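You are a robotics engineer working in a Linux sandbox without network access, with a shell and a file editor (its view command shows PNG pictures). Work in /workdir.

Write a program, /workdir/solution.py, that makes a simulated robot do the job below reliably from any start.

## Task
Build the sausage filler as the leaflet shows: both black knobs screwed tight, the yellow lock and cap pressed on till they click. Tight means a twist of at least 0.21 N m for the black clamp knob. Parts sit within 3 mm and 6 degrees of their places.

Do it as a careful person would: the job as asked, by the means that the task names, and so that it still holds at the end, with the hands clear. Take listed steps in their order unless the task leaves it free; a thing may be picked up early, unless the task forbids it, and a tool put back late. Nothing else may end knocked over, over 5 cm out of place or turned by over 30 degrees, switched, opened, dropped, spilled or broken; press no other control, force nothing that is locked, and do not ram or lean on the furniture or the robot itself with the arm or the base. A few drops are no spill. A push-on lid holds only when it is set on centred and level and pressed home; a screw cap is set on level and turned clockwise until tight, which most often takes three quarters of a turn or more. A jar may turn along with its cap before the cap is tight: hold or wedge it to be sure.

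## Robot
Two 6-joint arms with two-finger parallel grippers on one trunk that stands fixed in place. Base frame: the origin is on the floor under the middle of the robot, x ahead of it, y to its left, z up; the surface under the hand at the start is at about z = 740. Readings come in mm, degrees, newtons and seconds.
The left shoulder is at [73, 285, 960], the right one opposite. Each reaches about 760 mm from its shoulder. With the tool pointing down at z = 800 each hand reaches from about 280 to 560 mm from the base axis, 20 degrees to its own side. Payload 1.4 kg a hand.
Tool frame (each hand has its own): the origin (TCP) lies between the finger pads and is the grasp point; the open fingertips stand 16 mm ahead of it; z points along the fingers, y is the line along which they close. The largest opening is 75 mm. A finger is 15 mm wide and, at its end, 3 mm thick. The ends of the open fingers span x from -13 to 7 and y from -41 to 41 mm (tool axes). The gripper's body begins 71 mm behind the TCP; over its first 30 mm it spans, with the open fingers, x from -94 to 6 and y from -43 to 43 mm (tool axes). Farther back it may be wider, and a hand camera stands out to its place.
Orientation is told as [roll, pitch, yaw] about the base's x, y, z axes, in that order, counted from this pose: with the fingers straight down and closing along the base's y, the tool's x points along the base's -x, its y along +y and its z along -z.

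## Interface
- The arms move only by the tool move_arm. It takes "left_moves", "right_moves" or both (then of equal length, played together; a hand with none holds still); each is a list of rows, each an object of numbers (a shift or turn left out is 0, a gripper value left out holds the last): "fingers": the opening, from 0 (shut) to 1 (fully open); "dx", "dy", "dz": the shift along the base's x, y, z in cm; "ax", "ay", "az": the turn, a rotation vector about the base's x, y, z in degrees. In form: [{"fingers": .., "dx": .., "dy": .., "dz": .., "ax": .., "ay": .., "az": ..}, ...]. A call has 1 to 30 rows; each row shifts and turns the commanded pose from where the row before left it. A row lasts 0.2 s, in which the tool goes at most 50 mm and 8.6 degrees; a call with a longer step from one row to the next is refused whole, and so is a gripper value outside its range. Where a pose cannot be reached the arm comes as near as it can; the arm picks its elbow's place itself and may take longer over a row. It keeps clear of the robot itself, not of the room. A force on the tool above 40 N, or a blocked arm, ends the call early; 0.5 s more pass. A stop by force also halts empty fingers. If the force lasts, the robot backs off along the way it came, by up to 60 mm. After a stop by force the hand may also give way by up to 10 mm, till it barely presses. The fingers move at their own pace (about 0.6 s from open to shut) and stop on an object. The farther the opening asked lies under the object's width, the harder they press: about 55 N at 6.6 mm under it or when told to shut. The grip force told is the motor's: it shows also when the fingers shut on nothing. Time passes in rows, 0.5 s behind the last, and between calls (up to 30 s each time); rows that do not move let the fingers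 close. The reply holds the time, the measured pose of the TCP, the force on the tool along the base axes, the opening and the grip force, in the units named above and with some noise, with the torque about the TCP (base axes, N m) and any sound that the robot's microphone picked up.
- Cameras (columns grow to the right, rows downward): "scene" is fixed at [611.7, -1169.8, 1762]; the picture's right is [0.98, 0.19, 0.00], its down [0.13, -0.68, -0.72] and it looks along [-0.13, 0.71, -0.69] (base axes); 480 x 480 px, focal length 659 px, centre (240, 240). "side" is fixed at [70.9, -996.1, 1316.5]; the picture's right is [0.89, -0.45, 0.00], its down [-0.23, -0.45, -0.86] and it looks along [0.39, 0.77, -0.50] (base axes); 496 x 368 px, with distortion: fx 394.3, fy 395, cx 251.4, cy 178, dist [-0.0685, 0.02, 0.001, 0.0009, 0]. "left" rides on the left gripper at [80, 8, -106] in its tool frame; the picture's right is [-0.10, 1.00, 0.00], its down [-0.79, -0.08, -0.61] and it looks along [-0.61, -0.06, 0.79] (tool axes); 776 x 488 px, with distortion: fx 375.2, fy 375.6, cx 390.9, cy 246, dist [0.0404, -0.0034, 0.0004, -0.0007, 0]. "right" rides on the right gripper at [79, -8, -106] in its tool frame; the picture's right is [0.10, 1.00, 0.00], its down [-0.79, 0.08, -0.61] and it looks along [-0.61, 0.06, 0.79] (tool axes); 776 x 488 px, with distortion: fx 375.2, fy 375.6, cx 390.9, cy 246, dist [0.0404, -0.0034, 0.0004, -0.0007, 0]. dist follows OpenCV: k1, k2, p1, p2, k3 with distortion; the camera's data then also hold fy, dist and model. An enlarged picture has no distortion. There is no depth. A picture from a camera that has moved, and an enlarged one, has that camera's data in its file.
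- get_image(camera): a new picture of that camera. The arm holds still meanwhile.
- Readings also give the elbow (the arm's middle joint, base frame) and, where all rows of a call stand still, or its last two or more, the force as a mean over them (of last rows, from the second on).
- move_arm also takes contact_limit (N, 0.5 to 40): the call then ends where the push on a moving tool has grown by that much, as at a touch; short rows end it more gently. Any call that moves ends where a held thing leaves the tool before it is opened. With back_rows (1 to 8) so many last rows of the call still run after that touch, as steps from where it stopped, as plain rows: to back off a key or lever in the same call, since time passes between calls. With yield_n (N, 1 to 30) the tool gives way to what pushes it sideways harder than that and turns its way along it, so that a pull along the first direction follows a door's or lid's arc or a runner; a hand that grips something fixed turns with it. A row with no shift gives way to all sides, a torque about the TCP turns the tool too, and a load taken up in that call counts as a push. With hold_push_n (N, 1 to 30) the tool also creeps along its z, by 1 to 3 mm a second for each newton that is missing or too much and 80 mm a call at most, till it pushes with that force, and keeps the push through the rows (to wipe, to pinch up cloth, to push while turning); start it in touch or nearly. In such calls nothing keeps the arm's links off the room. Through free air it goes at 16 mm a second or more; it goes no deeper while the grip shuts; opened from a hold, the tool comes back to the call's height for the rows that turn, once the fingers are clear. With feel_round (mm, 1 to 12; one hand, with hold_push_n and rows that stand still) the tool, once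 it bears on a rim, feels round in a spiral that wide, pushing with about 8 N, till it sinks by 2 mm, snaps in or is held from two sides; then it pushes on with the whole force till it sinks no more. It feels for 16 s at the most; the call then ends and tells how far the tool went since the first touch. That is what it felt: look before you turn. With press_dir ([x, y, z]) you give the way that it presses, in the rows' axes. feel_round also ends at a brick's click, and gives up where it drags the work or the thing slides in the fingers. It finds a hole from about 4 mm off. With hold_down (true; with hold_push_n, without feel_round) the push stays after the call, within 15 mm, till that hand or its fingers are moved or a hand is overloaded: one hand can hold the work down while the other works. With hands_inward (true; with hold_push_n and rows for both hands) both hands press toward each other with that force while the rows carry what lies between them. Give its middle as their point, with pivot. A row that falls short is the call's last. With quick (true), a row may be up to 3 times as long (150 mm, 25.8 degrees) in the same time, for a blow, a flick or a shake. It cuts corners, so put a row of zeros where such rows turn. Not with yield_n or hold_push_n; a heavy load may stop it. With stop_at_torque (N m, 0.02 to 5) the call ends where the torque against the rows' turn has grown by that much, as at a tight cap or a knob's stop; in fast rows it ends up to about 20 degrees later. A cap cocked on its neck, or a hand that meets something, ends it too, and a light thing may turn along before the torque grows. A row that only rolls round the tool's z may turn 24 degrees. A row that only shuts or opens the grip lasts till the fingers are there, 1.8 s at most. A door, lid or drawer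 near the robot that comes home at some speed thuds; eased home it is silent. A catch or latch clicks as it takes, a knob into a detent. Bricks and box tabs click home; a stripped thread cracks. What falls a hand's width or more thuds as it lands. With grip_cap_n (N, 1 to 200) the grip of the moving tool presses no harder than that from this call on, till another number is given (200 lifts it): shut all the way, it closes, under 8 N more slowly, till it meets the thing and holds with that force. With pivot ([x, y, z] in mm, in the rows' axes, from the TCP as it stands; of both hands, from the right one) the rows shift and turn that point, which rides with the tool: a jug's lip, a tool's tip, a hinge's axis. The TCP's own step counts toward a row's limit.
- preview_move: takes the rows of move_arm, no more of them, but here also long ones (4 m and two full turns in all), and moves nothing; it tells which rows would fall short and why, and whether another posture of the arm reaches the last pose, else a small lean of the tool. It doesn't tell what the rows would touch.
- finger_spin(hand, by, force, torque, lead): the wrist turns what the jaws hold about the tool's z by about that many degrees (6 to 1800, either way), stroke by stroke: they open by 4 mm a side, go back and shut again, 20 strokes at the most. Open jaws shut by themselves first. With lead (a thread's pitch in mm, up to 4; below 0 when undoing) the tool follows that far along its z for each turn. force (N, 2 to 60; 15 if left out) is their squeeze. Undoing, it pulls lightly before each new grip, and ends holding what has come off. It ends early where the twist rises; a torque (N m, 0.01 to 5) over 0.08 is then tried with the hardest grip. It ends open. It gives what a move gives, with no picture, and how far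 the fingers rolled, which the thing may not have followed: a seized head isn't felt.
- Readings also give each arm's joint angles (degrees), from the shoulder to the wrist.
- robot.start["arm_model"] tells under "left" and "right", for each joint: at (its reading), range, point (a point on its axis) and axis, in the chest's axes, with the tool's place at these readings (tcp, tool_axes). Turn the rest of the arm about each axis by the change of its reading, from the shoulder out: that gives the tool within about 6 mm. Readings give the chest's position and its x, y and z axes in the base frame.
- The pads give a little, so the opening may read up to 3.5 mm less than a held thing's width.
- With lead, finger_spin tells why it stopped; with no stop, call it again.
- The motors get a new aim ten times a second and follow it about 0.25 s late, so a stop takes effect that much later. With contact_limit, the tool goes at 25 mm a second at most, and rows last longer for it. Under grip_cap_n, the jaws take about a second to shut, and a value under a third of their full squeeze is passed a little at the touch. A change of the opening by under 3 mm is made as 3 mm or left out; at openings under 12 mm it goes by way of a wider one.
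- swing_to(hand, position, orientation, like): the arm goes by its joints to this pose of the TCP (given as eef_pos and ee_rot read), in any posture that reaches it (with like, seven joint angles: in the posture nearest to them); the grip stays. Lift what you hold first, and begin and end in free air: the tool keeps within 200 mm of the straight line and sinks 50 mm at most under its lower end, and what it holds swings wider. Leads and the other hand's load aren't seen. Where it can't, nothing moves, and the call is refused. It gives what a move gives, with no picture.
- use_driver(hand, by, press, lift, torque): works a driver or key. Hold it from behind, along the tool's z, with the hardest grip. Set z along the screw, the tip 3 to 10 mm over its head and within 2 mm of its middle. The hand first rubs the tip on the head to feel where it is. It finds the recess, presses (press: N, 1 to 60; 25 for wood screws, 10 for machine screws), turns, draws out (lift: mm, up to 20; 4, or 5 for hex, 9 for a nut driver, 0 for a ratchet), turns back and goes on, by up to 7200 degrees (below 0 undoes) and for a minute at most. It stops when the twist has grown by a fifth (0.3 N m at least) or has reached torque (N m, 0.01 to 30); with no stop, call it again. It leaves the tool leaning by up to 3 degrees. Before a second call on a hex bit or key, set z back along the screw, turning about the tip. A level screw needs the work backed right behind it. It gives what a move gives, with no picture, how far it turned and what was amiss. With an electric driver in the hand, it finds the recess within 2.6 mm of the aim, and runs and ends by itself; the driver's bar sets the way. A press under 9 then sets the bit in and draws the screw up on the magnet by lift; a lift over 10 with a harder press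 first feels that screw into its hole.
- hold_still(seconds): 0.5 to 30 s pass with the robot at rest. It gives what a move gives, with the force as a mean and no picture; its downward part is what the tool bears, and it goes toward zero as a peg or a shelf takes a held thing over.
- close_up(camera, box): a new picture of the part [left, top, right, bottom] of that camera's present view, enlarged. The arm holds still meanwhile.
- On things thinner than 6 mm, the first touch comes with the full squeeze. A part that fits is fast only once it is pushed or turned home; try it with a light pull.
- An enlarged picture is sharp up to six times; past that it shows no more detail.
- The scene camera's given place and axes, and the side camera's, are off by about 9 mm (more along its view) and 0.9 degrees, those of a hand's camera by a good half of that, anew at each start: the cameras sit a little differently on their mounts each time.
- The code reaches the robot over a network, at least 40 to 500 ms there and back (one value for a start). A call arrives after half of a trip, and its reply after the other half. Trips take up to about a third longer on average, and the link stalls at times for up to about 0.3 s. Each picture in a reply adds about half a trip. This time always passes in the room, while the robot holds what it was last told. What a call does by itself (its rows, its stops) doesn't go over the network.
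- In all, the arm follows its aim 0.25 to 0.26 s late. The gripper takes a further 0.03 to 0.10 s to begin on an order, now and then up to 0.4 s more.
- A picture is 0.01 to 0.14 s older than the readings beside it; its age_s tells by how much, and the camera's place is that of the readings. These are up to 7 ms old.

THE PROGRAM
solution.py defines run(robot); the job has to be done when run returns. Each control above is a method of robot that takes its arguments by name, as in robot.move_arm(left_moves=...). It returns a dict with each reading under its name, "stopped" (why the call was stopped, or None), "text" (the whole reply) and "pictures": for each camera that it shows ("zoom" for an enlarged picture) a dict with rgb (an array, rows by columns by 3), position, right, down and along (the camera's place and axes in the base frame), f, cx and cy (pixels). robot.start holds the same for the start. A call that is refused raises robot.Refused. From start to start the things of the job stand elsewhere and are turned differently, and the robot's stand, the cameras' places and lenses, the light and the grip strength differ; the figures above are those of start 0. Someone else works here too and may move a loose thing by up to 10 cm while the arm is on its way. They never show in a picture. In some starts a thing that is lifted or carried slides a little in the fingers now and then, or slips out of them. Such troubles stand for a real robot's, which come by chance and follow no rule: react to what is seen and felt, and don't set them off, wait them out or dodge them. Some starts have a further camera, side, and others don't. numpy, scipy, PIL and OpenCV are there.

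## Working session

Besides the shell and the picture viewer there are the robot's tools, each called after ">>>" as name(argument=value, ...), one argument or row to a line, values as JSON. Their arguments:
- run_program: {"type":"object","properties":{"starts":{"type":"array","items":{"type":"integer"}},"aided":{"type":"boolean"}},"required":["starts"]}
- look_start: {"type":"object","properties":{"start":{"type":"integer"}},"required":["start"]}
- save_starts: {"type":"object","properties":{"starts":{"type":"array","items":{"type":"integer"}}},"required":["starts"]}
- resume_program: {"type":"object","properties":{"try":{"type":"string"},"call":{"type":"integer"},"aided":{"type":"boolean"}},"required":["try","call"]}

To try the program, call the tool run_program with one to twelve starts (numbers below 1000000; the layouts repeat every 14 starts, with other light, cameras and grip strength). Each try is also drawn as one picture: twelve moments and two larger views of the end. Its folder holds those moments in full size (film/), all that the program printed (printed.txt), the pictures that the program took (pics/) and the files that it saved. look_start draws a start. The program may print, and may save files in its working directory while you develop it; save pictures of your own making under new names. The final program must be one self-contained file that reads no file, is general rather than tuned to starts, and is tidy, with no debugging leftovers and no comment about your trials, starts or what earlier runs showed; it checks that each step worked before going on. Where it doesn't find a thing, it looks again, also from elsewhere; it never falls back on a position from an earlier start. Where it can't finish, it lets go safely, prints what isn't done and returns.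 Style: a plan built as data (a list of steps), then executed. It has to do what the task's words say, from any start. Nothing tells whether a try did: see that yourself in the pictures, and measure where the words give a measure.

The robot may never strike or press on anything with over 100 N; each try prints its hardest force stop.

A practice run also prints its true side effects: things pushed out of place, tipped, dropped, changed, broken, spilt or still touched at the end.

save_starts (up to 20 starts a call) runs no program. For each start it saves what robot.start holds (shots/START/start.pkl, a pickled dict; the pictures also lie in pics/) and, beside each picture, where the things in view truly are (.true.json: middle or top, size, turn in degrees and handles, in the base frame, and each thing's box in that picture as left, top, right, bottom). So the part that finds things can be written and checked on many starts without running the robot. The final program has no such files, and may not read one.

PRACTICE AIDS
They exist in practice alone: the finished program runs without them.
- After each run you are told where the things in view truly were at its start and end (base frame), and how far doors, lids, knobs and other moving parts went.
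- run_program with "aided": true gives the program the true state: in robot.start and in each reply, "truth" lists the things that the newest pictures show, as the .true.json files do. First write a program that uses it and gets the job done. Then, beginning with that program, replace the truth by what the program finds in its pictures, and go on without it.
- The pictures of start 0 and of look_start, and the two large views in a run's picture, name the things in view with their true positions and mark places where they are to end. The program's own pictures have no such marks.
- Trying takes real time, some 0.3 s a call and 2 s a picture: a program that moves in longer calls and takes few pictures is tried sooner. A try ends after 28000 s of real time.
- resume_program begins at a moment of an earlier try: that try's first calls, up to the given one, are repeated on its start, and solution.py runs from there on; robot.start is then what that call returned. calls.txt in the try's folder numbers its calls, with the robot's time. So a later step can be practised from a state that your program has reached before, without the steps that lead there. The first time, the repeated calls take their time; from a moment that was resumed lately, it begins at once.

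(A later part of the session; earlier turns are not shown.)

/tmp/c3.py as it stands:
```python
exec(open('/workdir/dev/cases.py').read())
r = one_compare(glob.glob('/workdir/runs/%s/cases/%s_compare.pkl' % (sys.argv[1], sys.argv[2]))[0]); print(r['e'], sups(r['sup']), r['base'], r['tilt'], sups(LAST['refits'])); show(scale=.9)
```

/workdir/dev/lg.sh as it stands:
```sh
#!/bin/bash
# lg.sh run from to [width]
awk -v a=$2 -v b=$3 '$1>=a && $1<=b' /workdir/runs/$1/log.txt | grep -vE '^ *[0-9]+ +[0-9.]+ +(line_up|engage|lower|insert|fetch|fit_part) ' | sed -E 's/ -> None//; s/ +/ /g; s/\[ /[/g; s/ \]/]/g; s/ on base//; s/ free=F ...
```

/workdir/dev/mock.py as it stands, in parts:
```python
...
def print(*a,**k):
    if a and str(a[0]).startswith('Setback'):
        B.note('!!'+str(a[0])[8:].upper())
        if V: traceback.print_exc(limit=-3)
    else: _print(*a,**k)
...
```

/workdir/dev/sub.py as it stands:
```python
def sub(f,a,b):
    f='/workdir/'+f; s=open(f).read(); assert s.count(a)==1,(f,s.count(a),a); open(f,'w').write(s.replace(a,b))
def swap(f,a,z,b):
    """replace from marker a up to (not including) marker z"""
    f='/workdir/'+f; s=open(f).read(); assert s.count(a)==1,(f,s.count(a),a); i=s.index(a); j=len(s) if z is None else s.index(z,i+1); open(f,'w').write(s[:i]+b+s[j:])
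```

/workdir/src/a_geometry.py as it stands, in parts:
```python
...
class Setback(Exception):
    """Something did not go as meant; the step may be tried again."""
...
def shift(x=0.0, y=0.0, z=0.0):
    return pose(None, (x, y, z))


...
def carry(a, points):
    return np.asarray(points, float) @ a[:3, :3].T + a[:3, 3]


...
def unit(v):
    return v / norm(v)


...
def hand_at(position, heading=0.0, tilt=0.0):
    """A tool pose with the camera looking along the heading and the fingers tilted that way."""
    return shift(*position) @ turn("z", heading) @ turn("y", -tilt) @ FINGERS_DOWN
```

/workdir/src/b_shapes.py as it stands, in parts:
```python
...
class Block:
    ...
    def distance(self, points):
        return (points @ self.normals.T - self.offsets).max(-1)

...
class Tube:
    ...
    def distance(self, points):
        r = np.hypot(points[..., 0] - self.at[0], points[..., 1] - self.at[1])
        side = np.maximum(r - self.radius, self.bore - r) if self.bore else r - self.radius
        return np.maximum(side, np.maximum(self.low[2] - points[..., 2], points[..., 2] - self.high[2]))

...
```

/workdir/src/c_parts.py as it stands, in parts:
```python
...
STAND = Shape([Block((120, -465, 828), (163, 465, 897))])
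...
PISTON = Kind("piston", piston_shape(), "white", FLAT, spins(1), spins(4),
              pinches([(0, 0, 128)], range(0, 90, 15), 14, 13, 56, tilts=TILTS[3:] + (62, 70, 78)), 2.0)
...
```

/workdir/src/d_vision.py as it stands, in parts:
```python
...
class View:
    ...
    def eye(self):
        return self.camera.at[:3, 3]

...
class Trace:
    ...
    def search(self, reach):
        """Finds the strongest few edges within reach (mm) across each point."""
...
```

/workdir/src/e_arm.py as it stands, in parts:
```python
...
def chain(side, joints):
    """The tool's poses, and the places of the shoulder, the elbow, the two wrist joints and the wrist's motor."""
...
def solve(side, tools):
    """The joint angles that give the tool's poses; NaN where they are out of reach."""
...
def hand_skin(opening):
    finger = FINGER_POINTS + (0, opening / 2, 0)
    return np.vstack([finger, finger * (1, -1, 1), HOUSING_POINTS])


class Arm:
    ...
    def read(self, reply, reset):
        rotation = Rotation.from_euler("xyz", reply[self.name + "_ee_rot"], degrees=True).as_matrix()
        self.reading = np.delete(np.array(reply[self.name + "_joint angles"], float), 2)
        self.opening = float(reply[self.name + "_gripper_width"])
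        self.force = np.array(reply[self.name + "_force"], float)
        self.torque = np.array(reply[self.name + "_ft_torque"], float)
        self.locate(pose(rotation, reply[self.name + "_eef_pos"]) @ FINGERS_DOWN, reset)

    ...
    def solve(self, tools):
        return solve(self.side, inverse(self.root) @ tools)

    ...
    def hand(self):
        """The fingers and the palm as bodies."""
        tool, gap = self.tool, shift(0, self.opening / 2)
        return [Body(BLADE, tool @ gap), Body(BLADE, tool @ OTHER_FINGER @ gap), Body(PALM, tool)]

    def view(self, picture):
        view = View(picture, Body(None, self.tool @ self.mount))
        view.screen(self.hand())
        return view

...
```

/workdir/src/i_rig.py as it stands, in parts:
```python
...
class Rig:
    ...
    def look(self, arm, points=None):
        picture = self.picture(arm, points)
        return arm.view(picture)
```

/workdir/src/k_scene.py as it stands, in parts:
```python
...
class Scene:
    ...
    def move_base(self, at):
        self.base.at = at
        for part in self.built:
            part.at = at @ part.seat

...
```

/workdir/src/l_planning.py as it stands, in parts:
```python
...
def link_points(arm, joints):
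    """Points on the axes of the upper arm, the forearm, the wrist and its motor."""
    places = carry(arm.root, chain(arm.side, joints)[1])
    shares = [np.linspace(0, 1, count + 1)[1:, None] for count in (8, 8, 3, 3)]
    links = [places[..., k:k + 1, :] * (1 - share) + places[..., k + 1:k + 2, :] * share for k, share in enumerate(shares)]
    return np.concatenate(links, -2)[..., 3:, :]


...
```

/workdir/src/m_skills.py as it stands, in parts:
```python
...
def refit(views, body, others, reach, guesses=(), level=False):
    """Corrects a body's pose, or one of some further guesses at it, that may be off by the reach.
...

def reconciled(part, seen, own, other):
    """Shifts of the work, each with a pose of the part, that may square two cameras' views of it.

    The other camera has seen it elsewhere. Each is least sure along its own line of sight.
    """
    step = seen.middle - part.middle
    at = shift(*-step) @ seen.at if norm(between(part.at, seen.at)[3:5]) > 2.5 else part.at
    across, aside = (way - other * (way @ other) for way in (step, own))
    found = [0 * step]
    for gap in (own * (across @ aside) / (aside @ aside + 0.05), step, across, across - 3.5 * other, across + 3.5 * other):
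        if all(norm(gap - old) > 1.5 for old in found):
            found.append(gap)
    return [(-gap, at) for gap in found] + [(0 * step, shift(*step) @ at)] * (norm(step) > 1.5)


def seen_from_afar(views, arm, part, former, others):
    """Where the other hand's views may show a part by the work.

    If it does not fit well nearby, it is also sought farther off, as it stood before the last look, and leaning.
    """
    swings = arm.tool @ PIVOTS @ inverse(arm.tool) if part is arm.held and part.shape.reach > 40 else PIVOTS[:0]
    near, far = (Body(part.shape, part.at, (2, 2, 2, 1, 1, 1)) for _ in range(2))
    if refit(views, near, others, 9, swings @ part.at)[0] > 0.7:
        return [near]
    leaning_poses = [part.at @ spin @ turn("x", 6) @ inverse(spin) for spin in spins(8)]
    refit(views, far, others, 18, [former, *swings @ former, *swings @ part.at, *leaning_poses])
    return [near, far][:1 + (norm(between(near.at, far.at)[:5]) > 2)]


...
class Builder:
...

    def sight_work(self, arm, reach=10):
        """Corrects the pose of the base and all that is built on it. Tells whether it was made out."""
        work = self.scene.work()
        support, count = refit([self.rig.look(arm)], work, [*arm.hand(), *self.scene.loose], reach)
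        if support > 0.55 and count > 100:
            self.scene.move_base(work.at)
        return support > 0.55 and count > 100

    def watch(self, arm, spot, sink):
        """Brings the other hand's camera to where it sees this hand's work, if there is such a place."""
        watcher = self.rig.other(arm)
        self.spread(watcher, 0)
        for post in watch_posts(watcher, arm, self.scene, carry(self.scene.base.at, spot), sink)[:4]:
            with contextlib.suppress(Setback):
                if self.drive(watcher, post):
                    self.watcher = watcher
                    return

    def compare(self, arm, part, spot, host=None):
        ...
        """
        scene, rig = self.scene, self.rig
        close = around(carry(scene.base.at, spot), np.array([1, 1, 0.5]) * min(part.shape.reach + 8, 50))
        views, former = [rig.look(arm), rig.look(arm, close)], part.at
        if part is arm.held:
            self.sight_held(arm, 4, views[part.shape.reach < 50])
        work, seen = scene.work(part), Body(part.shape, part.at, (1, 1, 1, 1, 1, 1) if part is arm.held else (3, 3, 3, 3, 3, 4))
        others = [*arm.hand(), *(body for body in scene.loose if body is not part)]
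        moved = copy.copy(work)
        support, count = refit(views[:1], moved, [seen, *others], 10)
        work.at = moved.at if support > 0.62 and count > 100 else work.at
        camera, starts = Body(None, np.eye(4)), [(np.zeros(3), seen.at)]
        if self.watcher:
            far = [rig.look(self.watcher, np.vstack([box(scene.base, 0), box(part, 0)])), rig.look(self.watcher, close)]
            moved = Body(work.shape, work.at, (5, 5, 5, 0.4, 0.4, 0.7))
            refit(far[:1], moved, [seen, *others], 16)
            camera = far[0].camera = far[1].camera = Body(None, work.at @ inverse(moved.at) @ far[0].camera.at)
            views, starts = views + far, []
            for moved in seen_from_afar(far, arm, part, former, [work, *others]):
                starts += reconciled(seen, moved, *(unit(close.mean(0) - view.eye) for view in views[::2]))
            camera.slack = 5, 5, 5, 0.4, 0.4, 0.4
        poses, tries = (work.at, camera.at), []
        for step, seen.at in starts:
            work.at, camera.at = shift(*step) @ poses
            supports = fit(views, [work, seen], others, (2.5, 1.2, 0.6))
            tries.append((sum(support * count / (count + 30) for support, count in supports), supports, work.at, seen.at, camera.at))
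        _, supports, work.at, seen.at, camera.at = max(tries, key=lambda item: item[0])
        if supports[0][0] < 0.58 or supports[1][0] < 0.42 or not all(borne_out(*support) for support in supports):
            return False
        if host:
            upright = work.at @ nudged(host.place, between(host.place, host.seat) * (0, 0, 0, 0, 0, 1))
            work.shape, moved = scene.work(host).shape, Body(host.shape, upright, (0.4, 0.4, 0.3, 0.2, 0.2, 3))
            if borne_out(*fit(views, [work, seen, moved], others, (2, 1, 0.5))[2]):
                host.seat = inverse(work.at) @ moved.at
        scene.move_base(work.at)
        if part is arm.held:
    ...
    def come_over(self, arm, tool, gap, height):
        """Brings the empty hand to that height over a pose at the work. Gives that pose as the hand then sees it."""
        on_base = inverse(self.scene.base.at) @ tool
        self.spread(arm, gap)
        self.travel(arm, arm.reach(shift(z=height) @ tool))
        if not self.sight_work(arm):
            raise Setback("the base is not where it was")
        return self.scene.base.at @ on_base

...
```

```bash
cd /workdir && export OMP_NUM_THREADS=1 OPENBLAS_NUM_THREADS=1; grep -h "would meet the robot\|out of reach" runs/04[136]*/log.txt | grep -v "^ *[0-9]* *[0-9.]* ! swing_to {'hand': '[a-z]*', 'position': [^}]*} *$" | sed -E "s/\{'hand.*\}//; s/ +/ /g" | cut -c1-200 | awk '{$1="";$2="";print}' | sed -E 's/[0-9]+/N/g' | sort | uniq -c | sort -rn | head; cat > /tmp/t1.py <<'EOF'
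exec(open('/workdir/dev/off.py').read())
class A: side = 1; root = np.eye(4)
for q in ([69.4, 52.9, 80.1, 5.5, 64.5, -25.8], solve(1, hand_at((0, 0, 0)))):
    if np.isfinite(q).all():
        t = chain(1, q)[0]
        for dz in (0, -15, -30):
            tt = t.copy(); tt[:3, 3] = (222.3, -254, 790 + dz); qq = solve(1, tt)
            pts = link_points(A, qq); d = STAND.distance(pts); print(qq.round(), d.min().round(1), d.argmin(), len(d), pts[d.argmin()].round(), STAND.distance(carry(tt, hand_skin(38))).min().round(1), chain(1, qq)[1].round().tolist())
EOF
python3 /tmp/t1.py
```

```text
      2   ! move_arm {} right hand out of reach, approached as far as the arm can: row N (row N: the arm would meet the robot's body; short by N.N mm and N.N degrees)
      2   ! move_arm {} right hand out of reach, approached as far as the arm can: row N (row N: the arm is stretched; short by N.N mm and N.N degrees)
      2   ! move_arm {} left hand out of reach, approached as far as the arm can: row N (row N: the arm would meet the robot's body; short by N.N mm and N.N degrees)
      1   ! move_arm {} right hand out of reach, approached as far as the arm can: row N (row N: the arm can't take that pose from this posture; short by N.N mm and N.N degrees)
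[ 68.  54.  80.   5.  64. -27.] 75.0 13 19 [ 235. -134.  972.] 9.9 [[67.0, 281.0, 960.0], [147.0, 84.0, 1116.0], [229.0, -119.0, 991.0], [247.0, -165.0, 935.0], [263.0, -205.0, 973.0]]
[ 68.  56.  80.   3.  64. -27.] 71.6 13 19 [ 235. -134.  957.] 7.4 [[67.0, 281.0, 960.0], [149.0, 79.0, 1109.0], [229.0, -119.0, 976.0], [247.0, -165.0, 920.0], [263.0, -205.0, 958.0]]
[ 68.  58.  80.   1.  64. -27.] 65.5 12 19 [ 229. -119.  961.] 7.4 [[67.0, 281.0, 960.0], [151.0, 75.0, 1102.0], [229.0, -119.0, 961.0], [247.0, -165.0, 905.0], [263.0, -205.0, 943.0]]
```

```bash
cd /workdir && export OMP_NUM_THREADS=1 OPENBLAS_NUM_THREADS=1; grep -h "=look_round" runs/04[136]*/log.txt | sed -E 's/ +/ /g; s/.*base err//; s/ at.*//' | tr '\n' ' '; echo; cat > /tmp/t1.py <<'EOF'
exec(open('/workdir/dev/off.py').read())
import re, collections
class A: side = 1; root = np.eye(4)
near = []
for f in sorted(glob.glob('/workdir/runs/04[136]*/replies.txt')):
    for block in re.split(r'\n(?=\d+ \w+ \{)', open(f).read()):
        if not re.match(r'\d+ (move_arm|swing_to)', block): continue
        for side, name in ((1, 'left'), (-1, 'right')):
            m = re.search(name + r'_joint angles: (\[.*\])', block); w = re.search(name + r'_gripper_width: ([\d.]+)', block)
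            if not m: continue
            q = np.delete(np.array(eval(m.group(1))), 2); A.side = side; t = chain(side, q)[0]
            refused = name + ' hand out of reach' in block and "robot's body" in block
            if t[0, 3] > 380 and not refused: continue
            d = STAND.distance(carry(t, hand_skin(float(w.group(1))))); l = STAND.distance(link_points(A, q)).min()
            if refused or d.min() < 22 or l < 55: near.append((round(d.min(), 1), round(l), refused, f.split('/')[-2], block.split()[0], name, carry(t, hand_skin(float(w.group(1))))[d.argmin()].round(), hand_skin(float(w.group(1)))[d.argmin()].round()))
seen = collections.Counter()
for n in sorted(near, key=lambda n: n[0]):
    seen[n[3]] += 1
    if n[2] or seen[n[3]] <= 1: print(*n)
EOF
python3 /tmp/t1.py | head -30
```

```text
 [0.2 2.3 0. 0. 0. 0.3]  [ 1.1 0.1 0. 0. 0. -0.4]  [ 1.7 1.5 0. 0. 0. -0.3]  [ 1.6 -2.4 0. 0. 0. -0.6]  [-0.4 -0. 0. 0. 0. -0.5]  [ 0.1 -1. 0. 0. 0. 0.3]  [ -0.7 -5.3 0. -0. -0. -174.5]  [-0.7 1.7 0. 0. 0. 0.4]  [-3.5 -2.1 0. 0. 0. 1.2]  [-2.7 3.4 0. 0. 0. 1.1]  [ 4. -2.5 0. 0. 0. 0.3]  [-0.5 -5.7 0. 0. 0. -0.6]  [ 1.8 0. 0. 0. 0. -0.3]  [1.6 1.8 0. 0. 0. 0.4]  [0.6 2.7 0. 0. 0. 0.3]  [ 2.2 0.4 0. 0. 0. -0.4]  [ 1.3 3.3 0. 0. 0. -0.3]  [1.2 1.5 0. 0. 0. 0. ]  [-0.5 1.3 0. 0. 0. -0. ]  [ 1.5 -3. 0. 0. 0. 0.6]  [ 20.5 -48.5 0. 0. 0. 0.3]  [ -0.9 -3.2 0. -0. -0. -179.6]  [-0.2 -3.8 0. 0. 0. 0.3]  [ 0.2 -7.8 0. 0. 0. -0.8]  [ -0.7 -3.5 0. -0. -0. -179.7]  [-2.4 -0.3 0. 0. 0. 0. ]  [0.2 0.9 0. 0. 0. 0.4]  [-1. 6.7 0. 0. 0. -0.2]  [-1.3 9.4 0. 0. 0. -0.2]  [ 1.5 0.2 0. 0. 0. -0.7]  [-1. 2.1 0. 0. 0. 0.4]  [1.6 3.6 0. 0. 0. 0.2]  [2.5 1.2 0. 0. 0. 0.3]  [ 5.4 1.2 0. 0. 0. -0.2]  [-0.7 -4.2 0. 0. 0. -0.1]  [ 0.9 2.7 0. 0. 0. -0.1]  [-1.6 0.6 0. 0. 0. -0.2]  [-1.4 1.4 0. 0. 0.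 -0.1]  [-1.6 1.1 0. 0. 0. -0.1]  [ 0.5 1.9 0. 0. 0. -0.3]  [-1.8 1.3 0. 0. 0. -0.1]  [ 0.1 0.3 0. 0. 0. -0.4]  [ 0.7 0.5 0. 0. 0. -0.2] 
-3.9 60 False 046_start44 500 left [ 159. -277.  879.] [-96. -48. -56.]
-3.3 60 True 046_start44 498 left [ 160. -271.  889.] [-99. -49. -66.]
1.7 105 False 043_start36 88 left [165. 129. 864.] [  96.  -22. -124.]
2.4 47 False 043_start38 115 left [165.  75. 899.] [  -4.  -40. -160.]
3.0 80 False 041_start2 571 right [ 166. -196.  825.] [  6.  47. -56.]
4.6 38 False 041_start1 142 left [163. 213. 902.] [  -4.  -40. -186.]
4.6 38 True 041_start1 143 left [163. 213. 902.] [  -4.  -40. -186.]
4.7 97 False 046_start45 518 right [ 168. -113.  891.] [  96.   22. -124.]
5.5 84 False 046_start53 74 right [ 168. -435.  829.] [  96.  -22. -124.]
6.1 80 False 043_start34 103 right [169. -79. 900.] [  96.   22. -124.]
7.0 68 False 046_start54 220 left [170.  35. 899.] [  -4.   40. -212.]
7.1 141 False 043_start29 133 left [170. 229. 902.] [  96.  -22. -124.]
7.5 109 False 043_start39 134 left [170. 137. 893.] [  94.  -22. -103.]
7.5 78 False 046_start48 255 left [171. 378. 834.] [  96.   22. -124.]
7.6 51 False 046_start52 120 right [ 168. -207.  905.] [  -4.   40. -173.]
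7.8 48 False 043_start32 169 left [169. 218. 905.] [  -4.  -40. -173.]
8.4 72 False 043_start33 110 left [171. 284. 831.] [  96.  -22. -124.]
10.1 94 False 041_start20 231 left [173. 377. 855.] [  96.   22. -124.]
11.1 123 False 041_start8 69 right [174.  36. 881.] [  96.   22. -113.]
12.1 49 False 046_start43 123 right [ 175. -119.  909.] [  -4.   40. -186.]
12.2 83 False 043_start35 68 right [ 175. -169.  839.] [  96.   22. -124.]
12.9 54 False 046_start51 215 left [173.  23. 910.] [  -4.  -40. -199.]
14.3 66 False 046_start50 98 left [177. -78. 866.] [  12.  -49. -108.]
14.7 49 False 046_start46 184 left [178. 220. 907.] [  -4.  -40. -186.]
15.4 92 False 041_start9 419 right [178. 126. 897.] [ -84.   40. -225.]
15.6 89 False 041_start3 500 right [ 179. -219.  848.] [  96.  -22. -124.]
16.9 55 False 046_start55 100 right [ 180. -238.  909.] [  -4.   40. -186.]
18.0 54 False 043_start37 180 left [174.  52. 915.] [  -4.  -40. -186.]
18.1 80 False 043_start41 127 right [ 181. -210.  834.] [  96.   22. -124.]
19.4 83 False 041_start12 212 left [180.  33. 916.] [  -4.   40. -212.]
```

```bash
cd /workdir && ./dev/lg.sh 046_start46 478 508 185 | grep -v "swing_to"
```

```text
 479 934.2 sight_held right 6 -> True sup 0.72/32 open 43.5 err [6.6 -13 0.5] tilt 6.6
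 479 934.2 =take -> True opening 43.5
 482 945.8 drive right [64.5 40.8 52.2 88.9 148.4 92.5] -> True q [64 40 55 86 147 91] F [-1 -8 -4]
 483 945.8 sight_held right 8 -> True sup 0.71/32 open 43.5 err [15 -5.3 0.7] tilt 0.9
 486 955.5 drive left [5 9.4 86.6 71.3 70 -51.1] -> True q [5 10 86 71 70 -51] F [-6 1 -3]
 486 955.5 watch right [0 0 238.2] 83 left
 488 955.5 sight_held right 4 <<run_path>.View object at 0x7fe6358091d0> -> True sup 0.70/32 open 43.5 err [14.5 -4.5 0.7] tilt 0.8
 490 955.5 compare right red bridge [0 0 238.2] -> False sup 0.49/773 0.39/557 true [-20.3 5.4 250] relerr [22.3 -2.9 -0.4] base [-4.6 6.4 1.1 -0.5] tilt 0.8/5 yaw 0.2/-2
 491 963.8 glide right [346 37.6 1000.9] 4 -> True miss [-1.3 -0.1 2.3 -0.7 0.3 -0.5] F [3 11 1]
 493 966.8 settle right [345.8 37.3 1000.3] [16.4 2.6 6.8] 2.00 5 True miss [-0.4 -1.4 1 -1.5 0.2 -0.5] F [3 7 -1]
 495 966.8 sight_held right 4 <<run_path>.View object at 0x7fe61d917750> -> True sup 0.70/33 open 43.5 err [15.1 -2.8 1] tilt 2.1
 497 966.8 compare right red bridge [0 0 238.2] piston -> False sup 0.49/780 0.40/564 true [-22.6 3.2 245] relerr [21.6 -0.2 -0.1] base [-4.6 6.4 1.1 -0.5] tilt 2.1/5 yaw 1.6/-2
 499 979.8 drive left [6 22.1 67.5 76.3 64.9 -73.4] -> True q [6 22 68 76 65 -74] F [-9 1 -5]
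 499 979.8 watch right [0 0 238.2] 69 left
 501 979.8 sight_held right 4 <<run_path>.View object at 0x7fe6358098d0> -> True sup 0.67/34 open 43.5 err [15.6 -3.8 0.7] tilt 2.2
 503 979.8 compare right red bridge [0 0 238.2] piston -> True sup 0.79/643 0.52/505 0.57/146 true [-23.9 3.7 246] relerr [19.6 -2.1 0.9] base [-2.5 7.4 1 -0.3] tilt 5.8/5 yaw 0.4/-2
 508 996.8 settle right [350.6 35.9 998.7] [16.1 4 5.6] 0.60 5 True miss [-0.6 -0.6 0.5 -1.5 0.1 -0.4] F [3 10 1]
```

```bash
cd /workdir && export OMP_NUM_THREADS=1 OPENBLAS_NUM_THREADS=1; python3 - <<'EOF'
exec(open('/workdir/dev/sub.py').read())
S = 'src/m_skills.py'
sub(S, "def reconciled(", '''def refit_work(view, work, others, least):
    """Corrects the pose of the work if a view gives it that much support, nearby or farther along the table."""
    for reach, level in ((10, False), (22, True)):
        moved = copy.copy(work)
        support, count = refit([view], moved, others, reach, level=level)
        if support > least and count > 100:
            work.at = moved.at
            return True
    return False


def reconciled(''')
sub(S, """        moved = copy.copy(work)
        support, count = refit(views[:1], moved, [seen, *others], 10)
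        work.at = moved.at if support > 0.62 and count > 100 else work.at
""", """        refit_work(views[0], work, [seen, *others], 0.62)
""")
swap(S, "    def sight_work(", "    def watch(", '''    def sight_work(self, arm):
        """Corrects the pose of the base and all that is built on it."""
        work = self.scene.work()
        if not refit_work(self.rig.look(arm), work, [*arm.hand(), *self.scene.loose], 0.55):
            raise Setback("the base is not where it was")
        self.scene.move_base(work.at)

''')
sub(S, """        if not self.sight_work(arm):
            raise Setback("the base is not where it was")
""", """        self.sight_work(arm)
""")
sub(S, "refit(views, far, others, 18, [", "refit(views, far, others, 26, [")
sub(S, "        if supports[0][0] < 0.58 or supports[1][0] < 0.42 or", "        least = 0.56 if part is arm.held and part.kind is not PISTON else 0.42\n        if supports[0][0] < 0.58 or supports[1][0] < least or")
EOF
grep -n "sight_work" dev/harness.py | cut -c1-200; for c in "046_start44 0551" "046_start44 0557" "046_start44 0563" "046_start46 0486" "046_start46 0493" "046_start46 0499" "046_start46 0517" "046_start46 0523"; do echo -n "$c: "; python3 /tmp/c3.py $c; done; ./dev/lg.sh 046_start46 466 479 185 | grep -v "swing_to"
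```

```text
046_start44 0551: [ -0.6 -11.3  -0.3] 0.39/1781 0.71/337 [-1.3  9.4  0.  -0.2] (0.4, 1) 0.81/82 0.31/685 0.61/682 0.55/745 0.77/194
046_start44 0557: [  0.1 -11.   -0.2] 0.33/1753 0.58/312 [-1.3  9.4  0.  -0.2] (1.2, 1) 0.89/81 0.32/668 0.61/640 0.54/733 0.70/190 0.44/146
046_start44 0563: [-0.7  0.3 -0.7] 0.73/1487 0.83/304 [ 0.7 -1.9 -0.3 -0.3] (1.3, 1) 0.89/82 0.32/668 0.63/646 0.81/573 0.87/150
046_start46 0486: [22.3 -2.9 -0.4] 0.55/745 0.38/548 [-4.6  6.4  1.1 -0.5] (0.8, 5) 0.70/32 0.49/40 0.37/54 0.58/554 0.46/248 0.49/260
046_start46 0493: [21.6 -0.2 -0.1] 0.53/740 0.61/538 [-4.6  6.4  1.1 -0.5] (2.1, 5) 0.70/33 0.32/49 0.34/57 0.56/551 0.48/248 0.78/279
046_start46 0499: [22.5 -0.9 -0.4] 0.56/721 0.59/522 [-4.6  6.4  1.1 -0.5] (2.2, 5) 0.67/34 0.38/48 0.36/46 0.53/565 0.50/201 0.76/267
046_start46 0517: [21.2 -4.2  0.1] 0.50/715 0.57/523 [-2.5  7.4  1.  -0.3] (6.2, 2) 0.73/32 0.14/52 0.29/64 0.52/563 0.51/233 0.81/278
046_start46 0523: [21.7 -4.2  0.1] 0.75/724 0.47/590 [-2.5  7.4  1.  -0.3] (6.2, 2) 0.75/32 0.19/51 0.28/65 0.78/571 0.38/337 0.59/331
 466 915.2 sight right red bridge 16 -> True sup 0.80/113 err [2.4 -8.9 0.3] est [388.5 -447 4] true [371.5 -439.7 5] tilt 0.0/0 yaw -41.4/-41.0
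 466 915.2 take red bridge Move(right tilt 53->53 cost 8.5)
 469 920.1 drive right [-23.3 39.4 114.9 -25.6 104.3 11.4] -> True q [-23 39 115 -26 104 11] F [-1 0 3]
 470 920.1 sight right red bridge 16 -> True sup 0.72/110 err [4.4 -10.5 0.4] est [391 -447.6 4.2] true [371.5 -439.7 5] tilt 0.0/0 yaw -41.4/-41.0
 471 922.9 glide right [510.2 -536.7 769.7] -> True miss [0.6 -0.8 -0.3 0 -0 -0.1] F [-5 1 3]
 472 922.9 sight right red bridge 5 -> True sup 0.54/155 err [4 -9.3 -0] est [390.1 -446.8 3.8] true [371.5 -439.7 5] tilt 0.0/0 yaw -40.8/-41.0
 472 922.9 grasp right red bridge  40.00
 472 922.9 settle right [509.9 -535.4 769.3] [0 0 0] 2.00 2 miss [0.5 0.3 -0.2 0.1 -0.1 0.5] F [-5 1 3]
 473 925.4 glide right [509.9 -535.4 753.3] 6 -> True miss [-2 0 -4.4 0.2 0.8 -0.2] F [-4 2 5]
 476 930 settle right [509.9 -535.4 753.3] [0 0 0] 2.20 3 miss [-2.3 1 -3.9 0.6 0.8 -0.1] F [-6 4 7]
 479 934.2 sight_held right 6 -> True sup 0.72/32 open 43.5 err [6.6 -13 0.5] tilt 6.6
 479 934.2 =take -> True opening 43.5
```

```bash
cd /workdir && export OMP_NUM_THREADS=1 OPENBLAS_NUM_THREADS=1; python3 - <<'EOF'
exec(open('/workdir/dev/sub.py').read())
S = 'src/m_skills.py'
swap(S, "def refit_work(", "def reconciled(", '''def refit_work(view, work, others, reach, least=0.0):
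    """Corrects the pose of the work if a view gives it at least that much support; a poor fit is tried farther off."""
    moved, ray = copy.copy(work), unit(work.middle - view.eye)
    support, count = refit([view], moved, others, reach)
    if support < 0.68 and count > 100:
        guesses = [shift(*away * ray) @ at for at in (work.at, moved.at) for away in (-10, 10)]
        support, count = refit([view], moved, others, 22, [work.at, *guesses])
    if support > least and count > 100:
        work.at = moved.at
    return work.at is moved.at


''')
sub(S, "refit_work(views[0], work, [seen, *others], 0.62)", "refit_work(views[0], work, [seen, *others], 10, 0.62)")
sub(S, "*self.scene.loose], 0.55)", "*self.scene.loose], 10, 0.55)")
sub(S, "refit(far[:1], moved, [seen, *others], 16)", "refit_work(far[0], moved, [seen, *others], 16)")
EOF
for c in "046_start44 0551" "046_start44 0557" "046_start44 0563" "046_start46 0486" "046_start46 0493" "046_start46 0499" "046_start46 0517" "046_start46 0523"; do echo -n "$c: "; python3 /tmp/c3.py $c; done
```

```text
046_start44 0551: [ -0.6 -11.3  -0.3] 0.45/1777 0.73/331 [-1.3  9.4  0.  -0.2] (0.4, 1) 0.81/82 0.31/685 0.61/680 0.55/745 0.81/746 0.76/190
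046_start44 0557: [  0.1 -11.   -0.2] 0.46/1769 0.53/359 [-1.3  9.4  0.  -0.2] (1.2, 1) 0.89/81 0.32/668 0.61/638 0.54/733 0.79/729 0.66/190 0.52/194
046_start44 0563: [-0.7  0.3 -0.7] 0.73/1490 0.83/304 [ 0.7 -1.9 -0.4 -0.3] (1.3, 1) 0.89/82 0.32/668 0.62/646 0.81/574 0.87/150
046_start46 0486: [22.3 -2.9 -0.4] 0.70/774 0.54/548 [-4.6  6.4  1.1 -0.5] (0.8, 5) 0.70/32 0.49/40 0.58/554 0.81/559 0.49/240 0.49/240
046_start46 0493: [21.6 -0.2 -0.1] 0.79/741 0.55/549 [-4.6  6.4  1.1 -0.5] (2.1, 5) 0.70/33 0.32/49 0.56/551 0.81/551 0.47/250 0.67/276
046_start46 0499: [22.5 -0.9 -0.4] 0.79/737 0.56/520 [-4.6  6.4  1.1 -0.5] (2.2, 5) 0.67/34 0.38/48 0.53/565 0.84/567 0.40/159 0.65/271
046_start46 0517: [21.2 -4.2  0.1] 0.60/802 0.53/518 [-2.5  7.4  1.  -0.3] (6.2, 2) 0.73/32 0.14/52 0.52/563 0.83/567 0.51/209 0.51/210
046_start46 0523: [21.7 -4.2  0.1] 0.75/724 0.47/590 [-2.5  7.4  1.  -0.3] (6.2, 2) 0.75/32 0.19/51 0.78/571 0.38/337 0.59/331
```

```bash
cd /workdir; wc -l src/*.py; cat build.sh; ls runs | tail -15; cat dev/x6.py
```

```text
   102 src/a_geometry.py
   173 src/b_shapes.py
   249 src/c_parts.py
   242 src/d_vision.py
   236 src/e_arm.py
    90 src/f_calibration.py
    82 src/i_rig.py
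   113 src/j_survey.py
   262 src/k_scene.py
   528 src/l_planning.py
   776 src/m_skills.py
    59 src/n_plan.py
  2912 total
#!/bin/bash
# build.sh            -> final program;  build.sh dev/xN.py [try call] -> harness with that experiment
cd /workdir
if [ -z "$1" ]; then cat src/*.py > solution.py; else
  cat src/*.py dev/harness.py $1 > solution.py
  if [ -n "$2" ]; then echo "RESUME = ('$2', $3)" >> solution.py; else echo "RESUME = None" >> solution.py; fi
fi
python3 -m py_compile solution.py && wc -l solution.py
043_start41
044_start2
045_start2
046_start42
046_start43
046_start44
046_start45
046_start46
046_start48
046_start50
046_start51
046_start52
046_start53
046_start54
046_start55
ATTEMPTS = 3
def experiment(b, first):
    steps(b, first)
```

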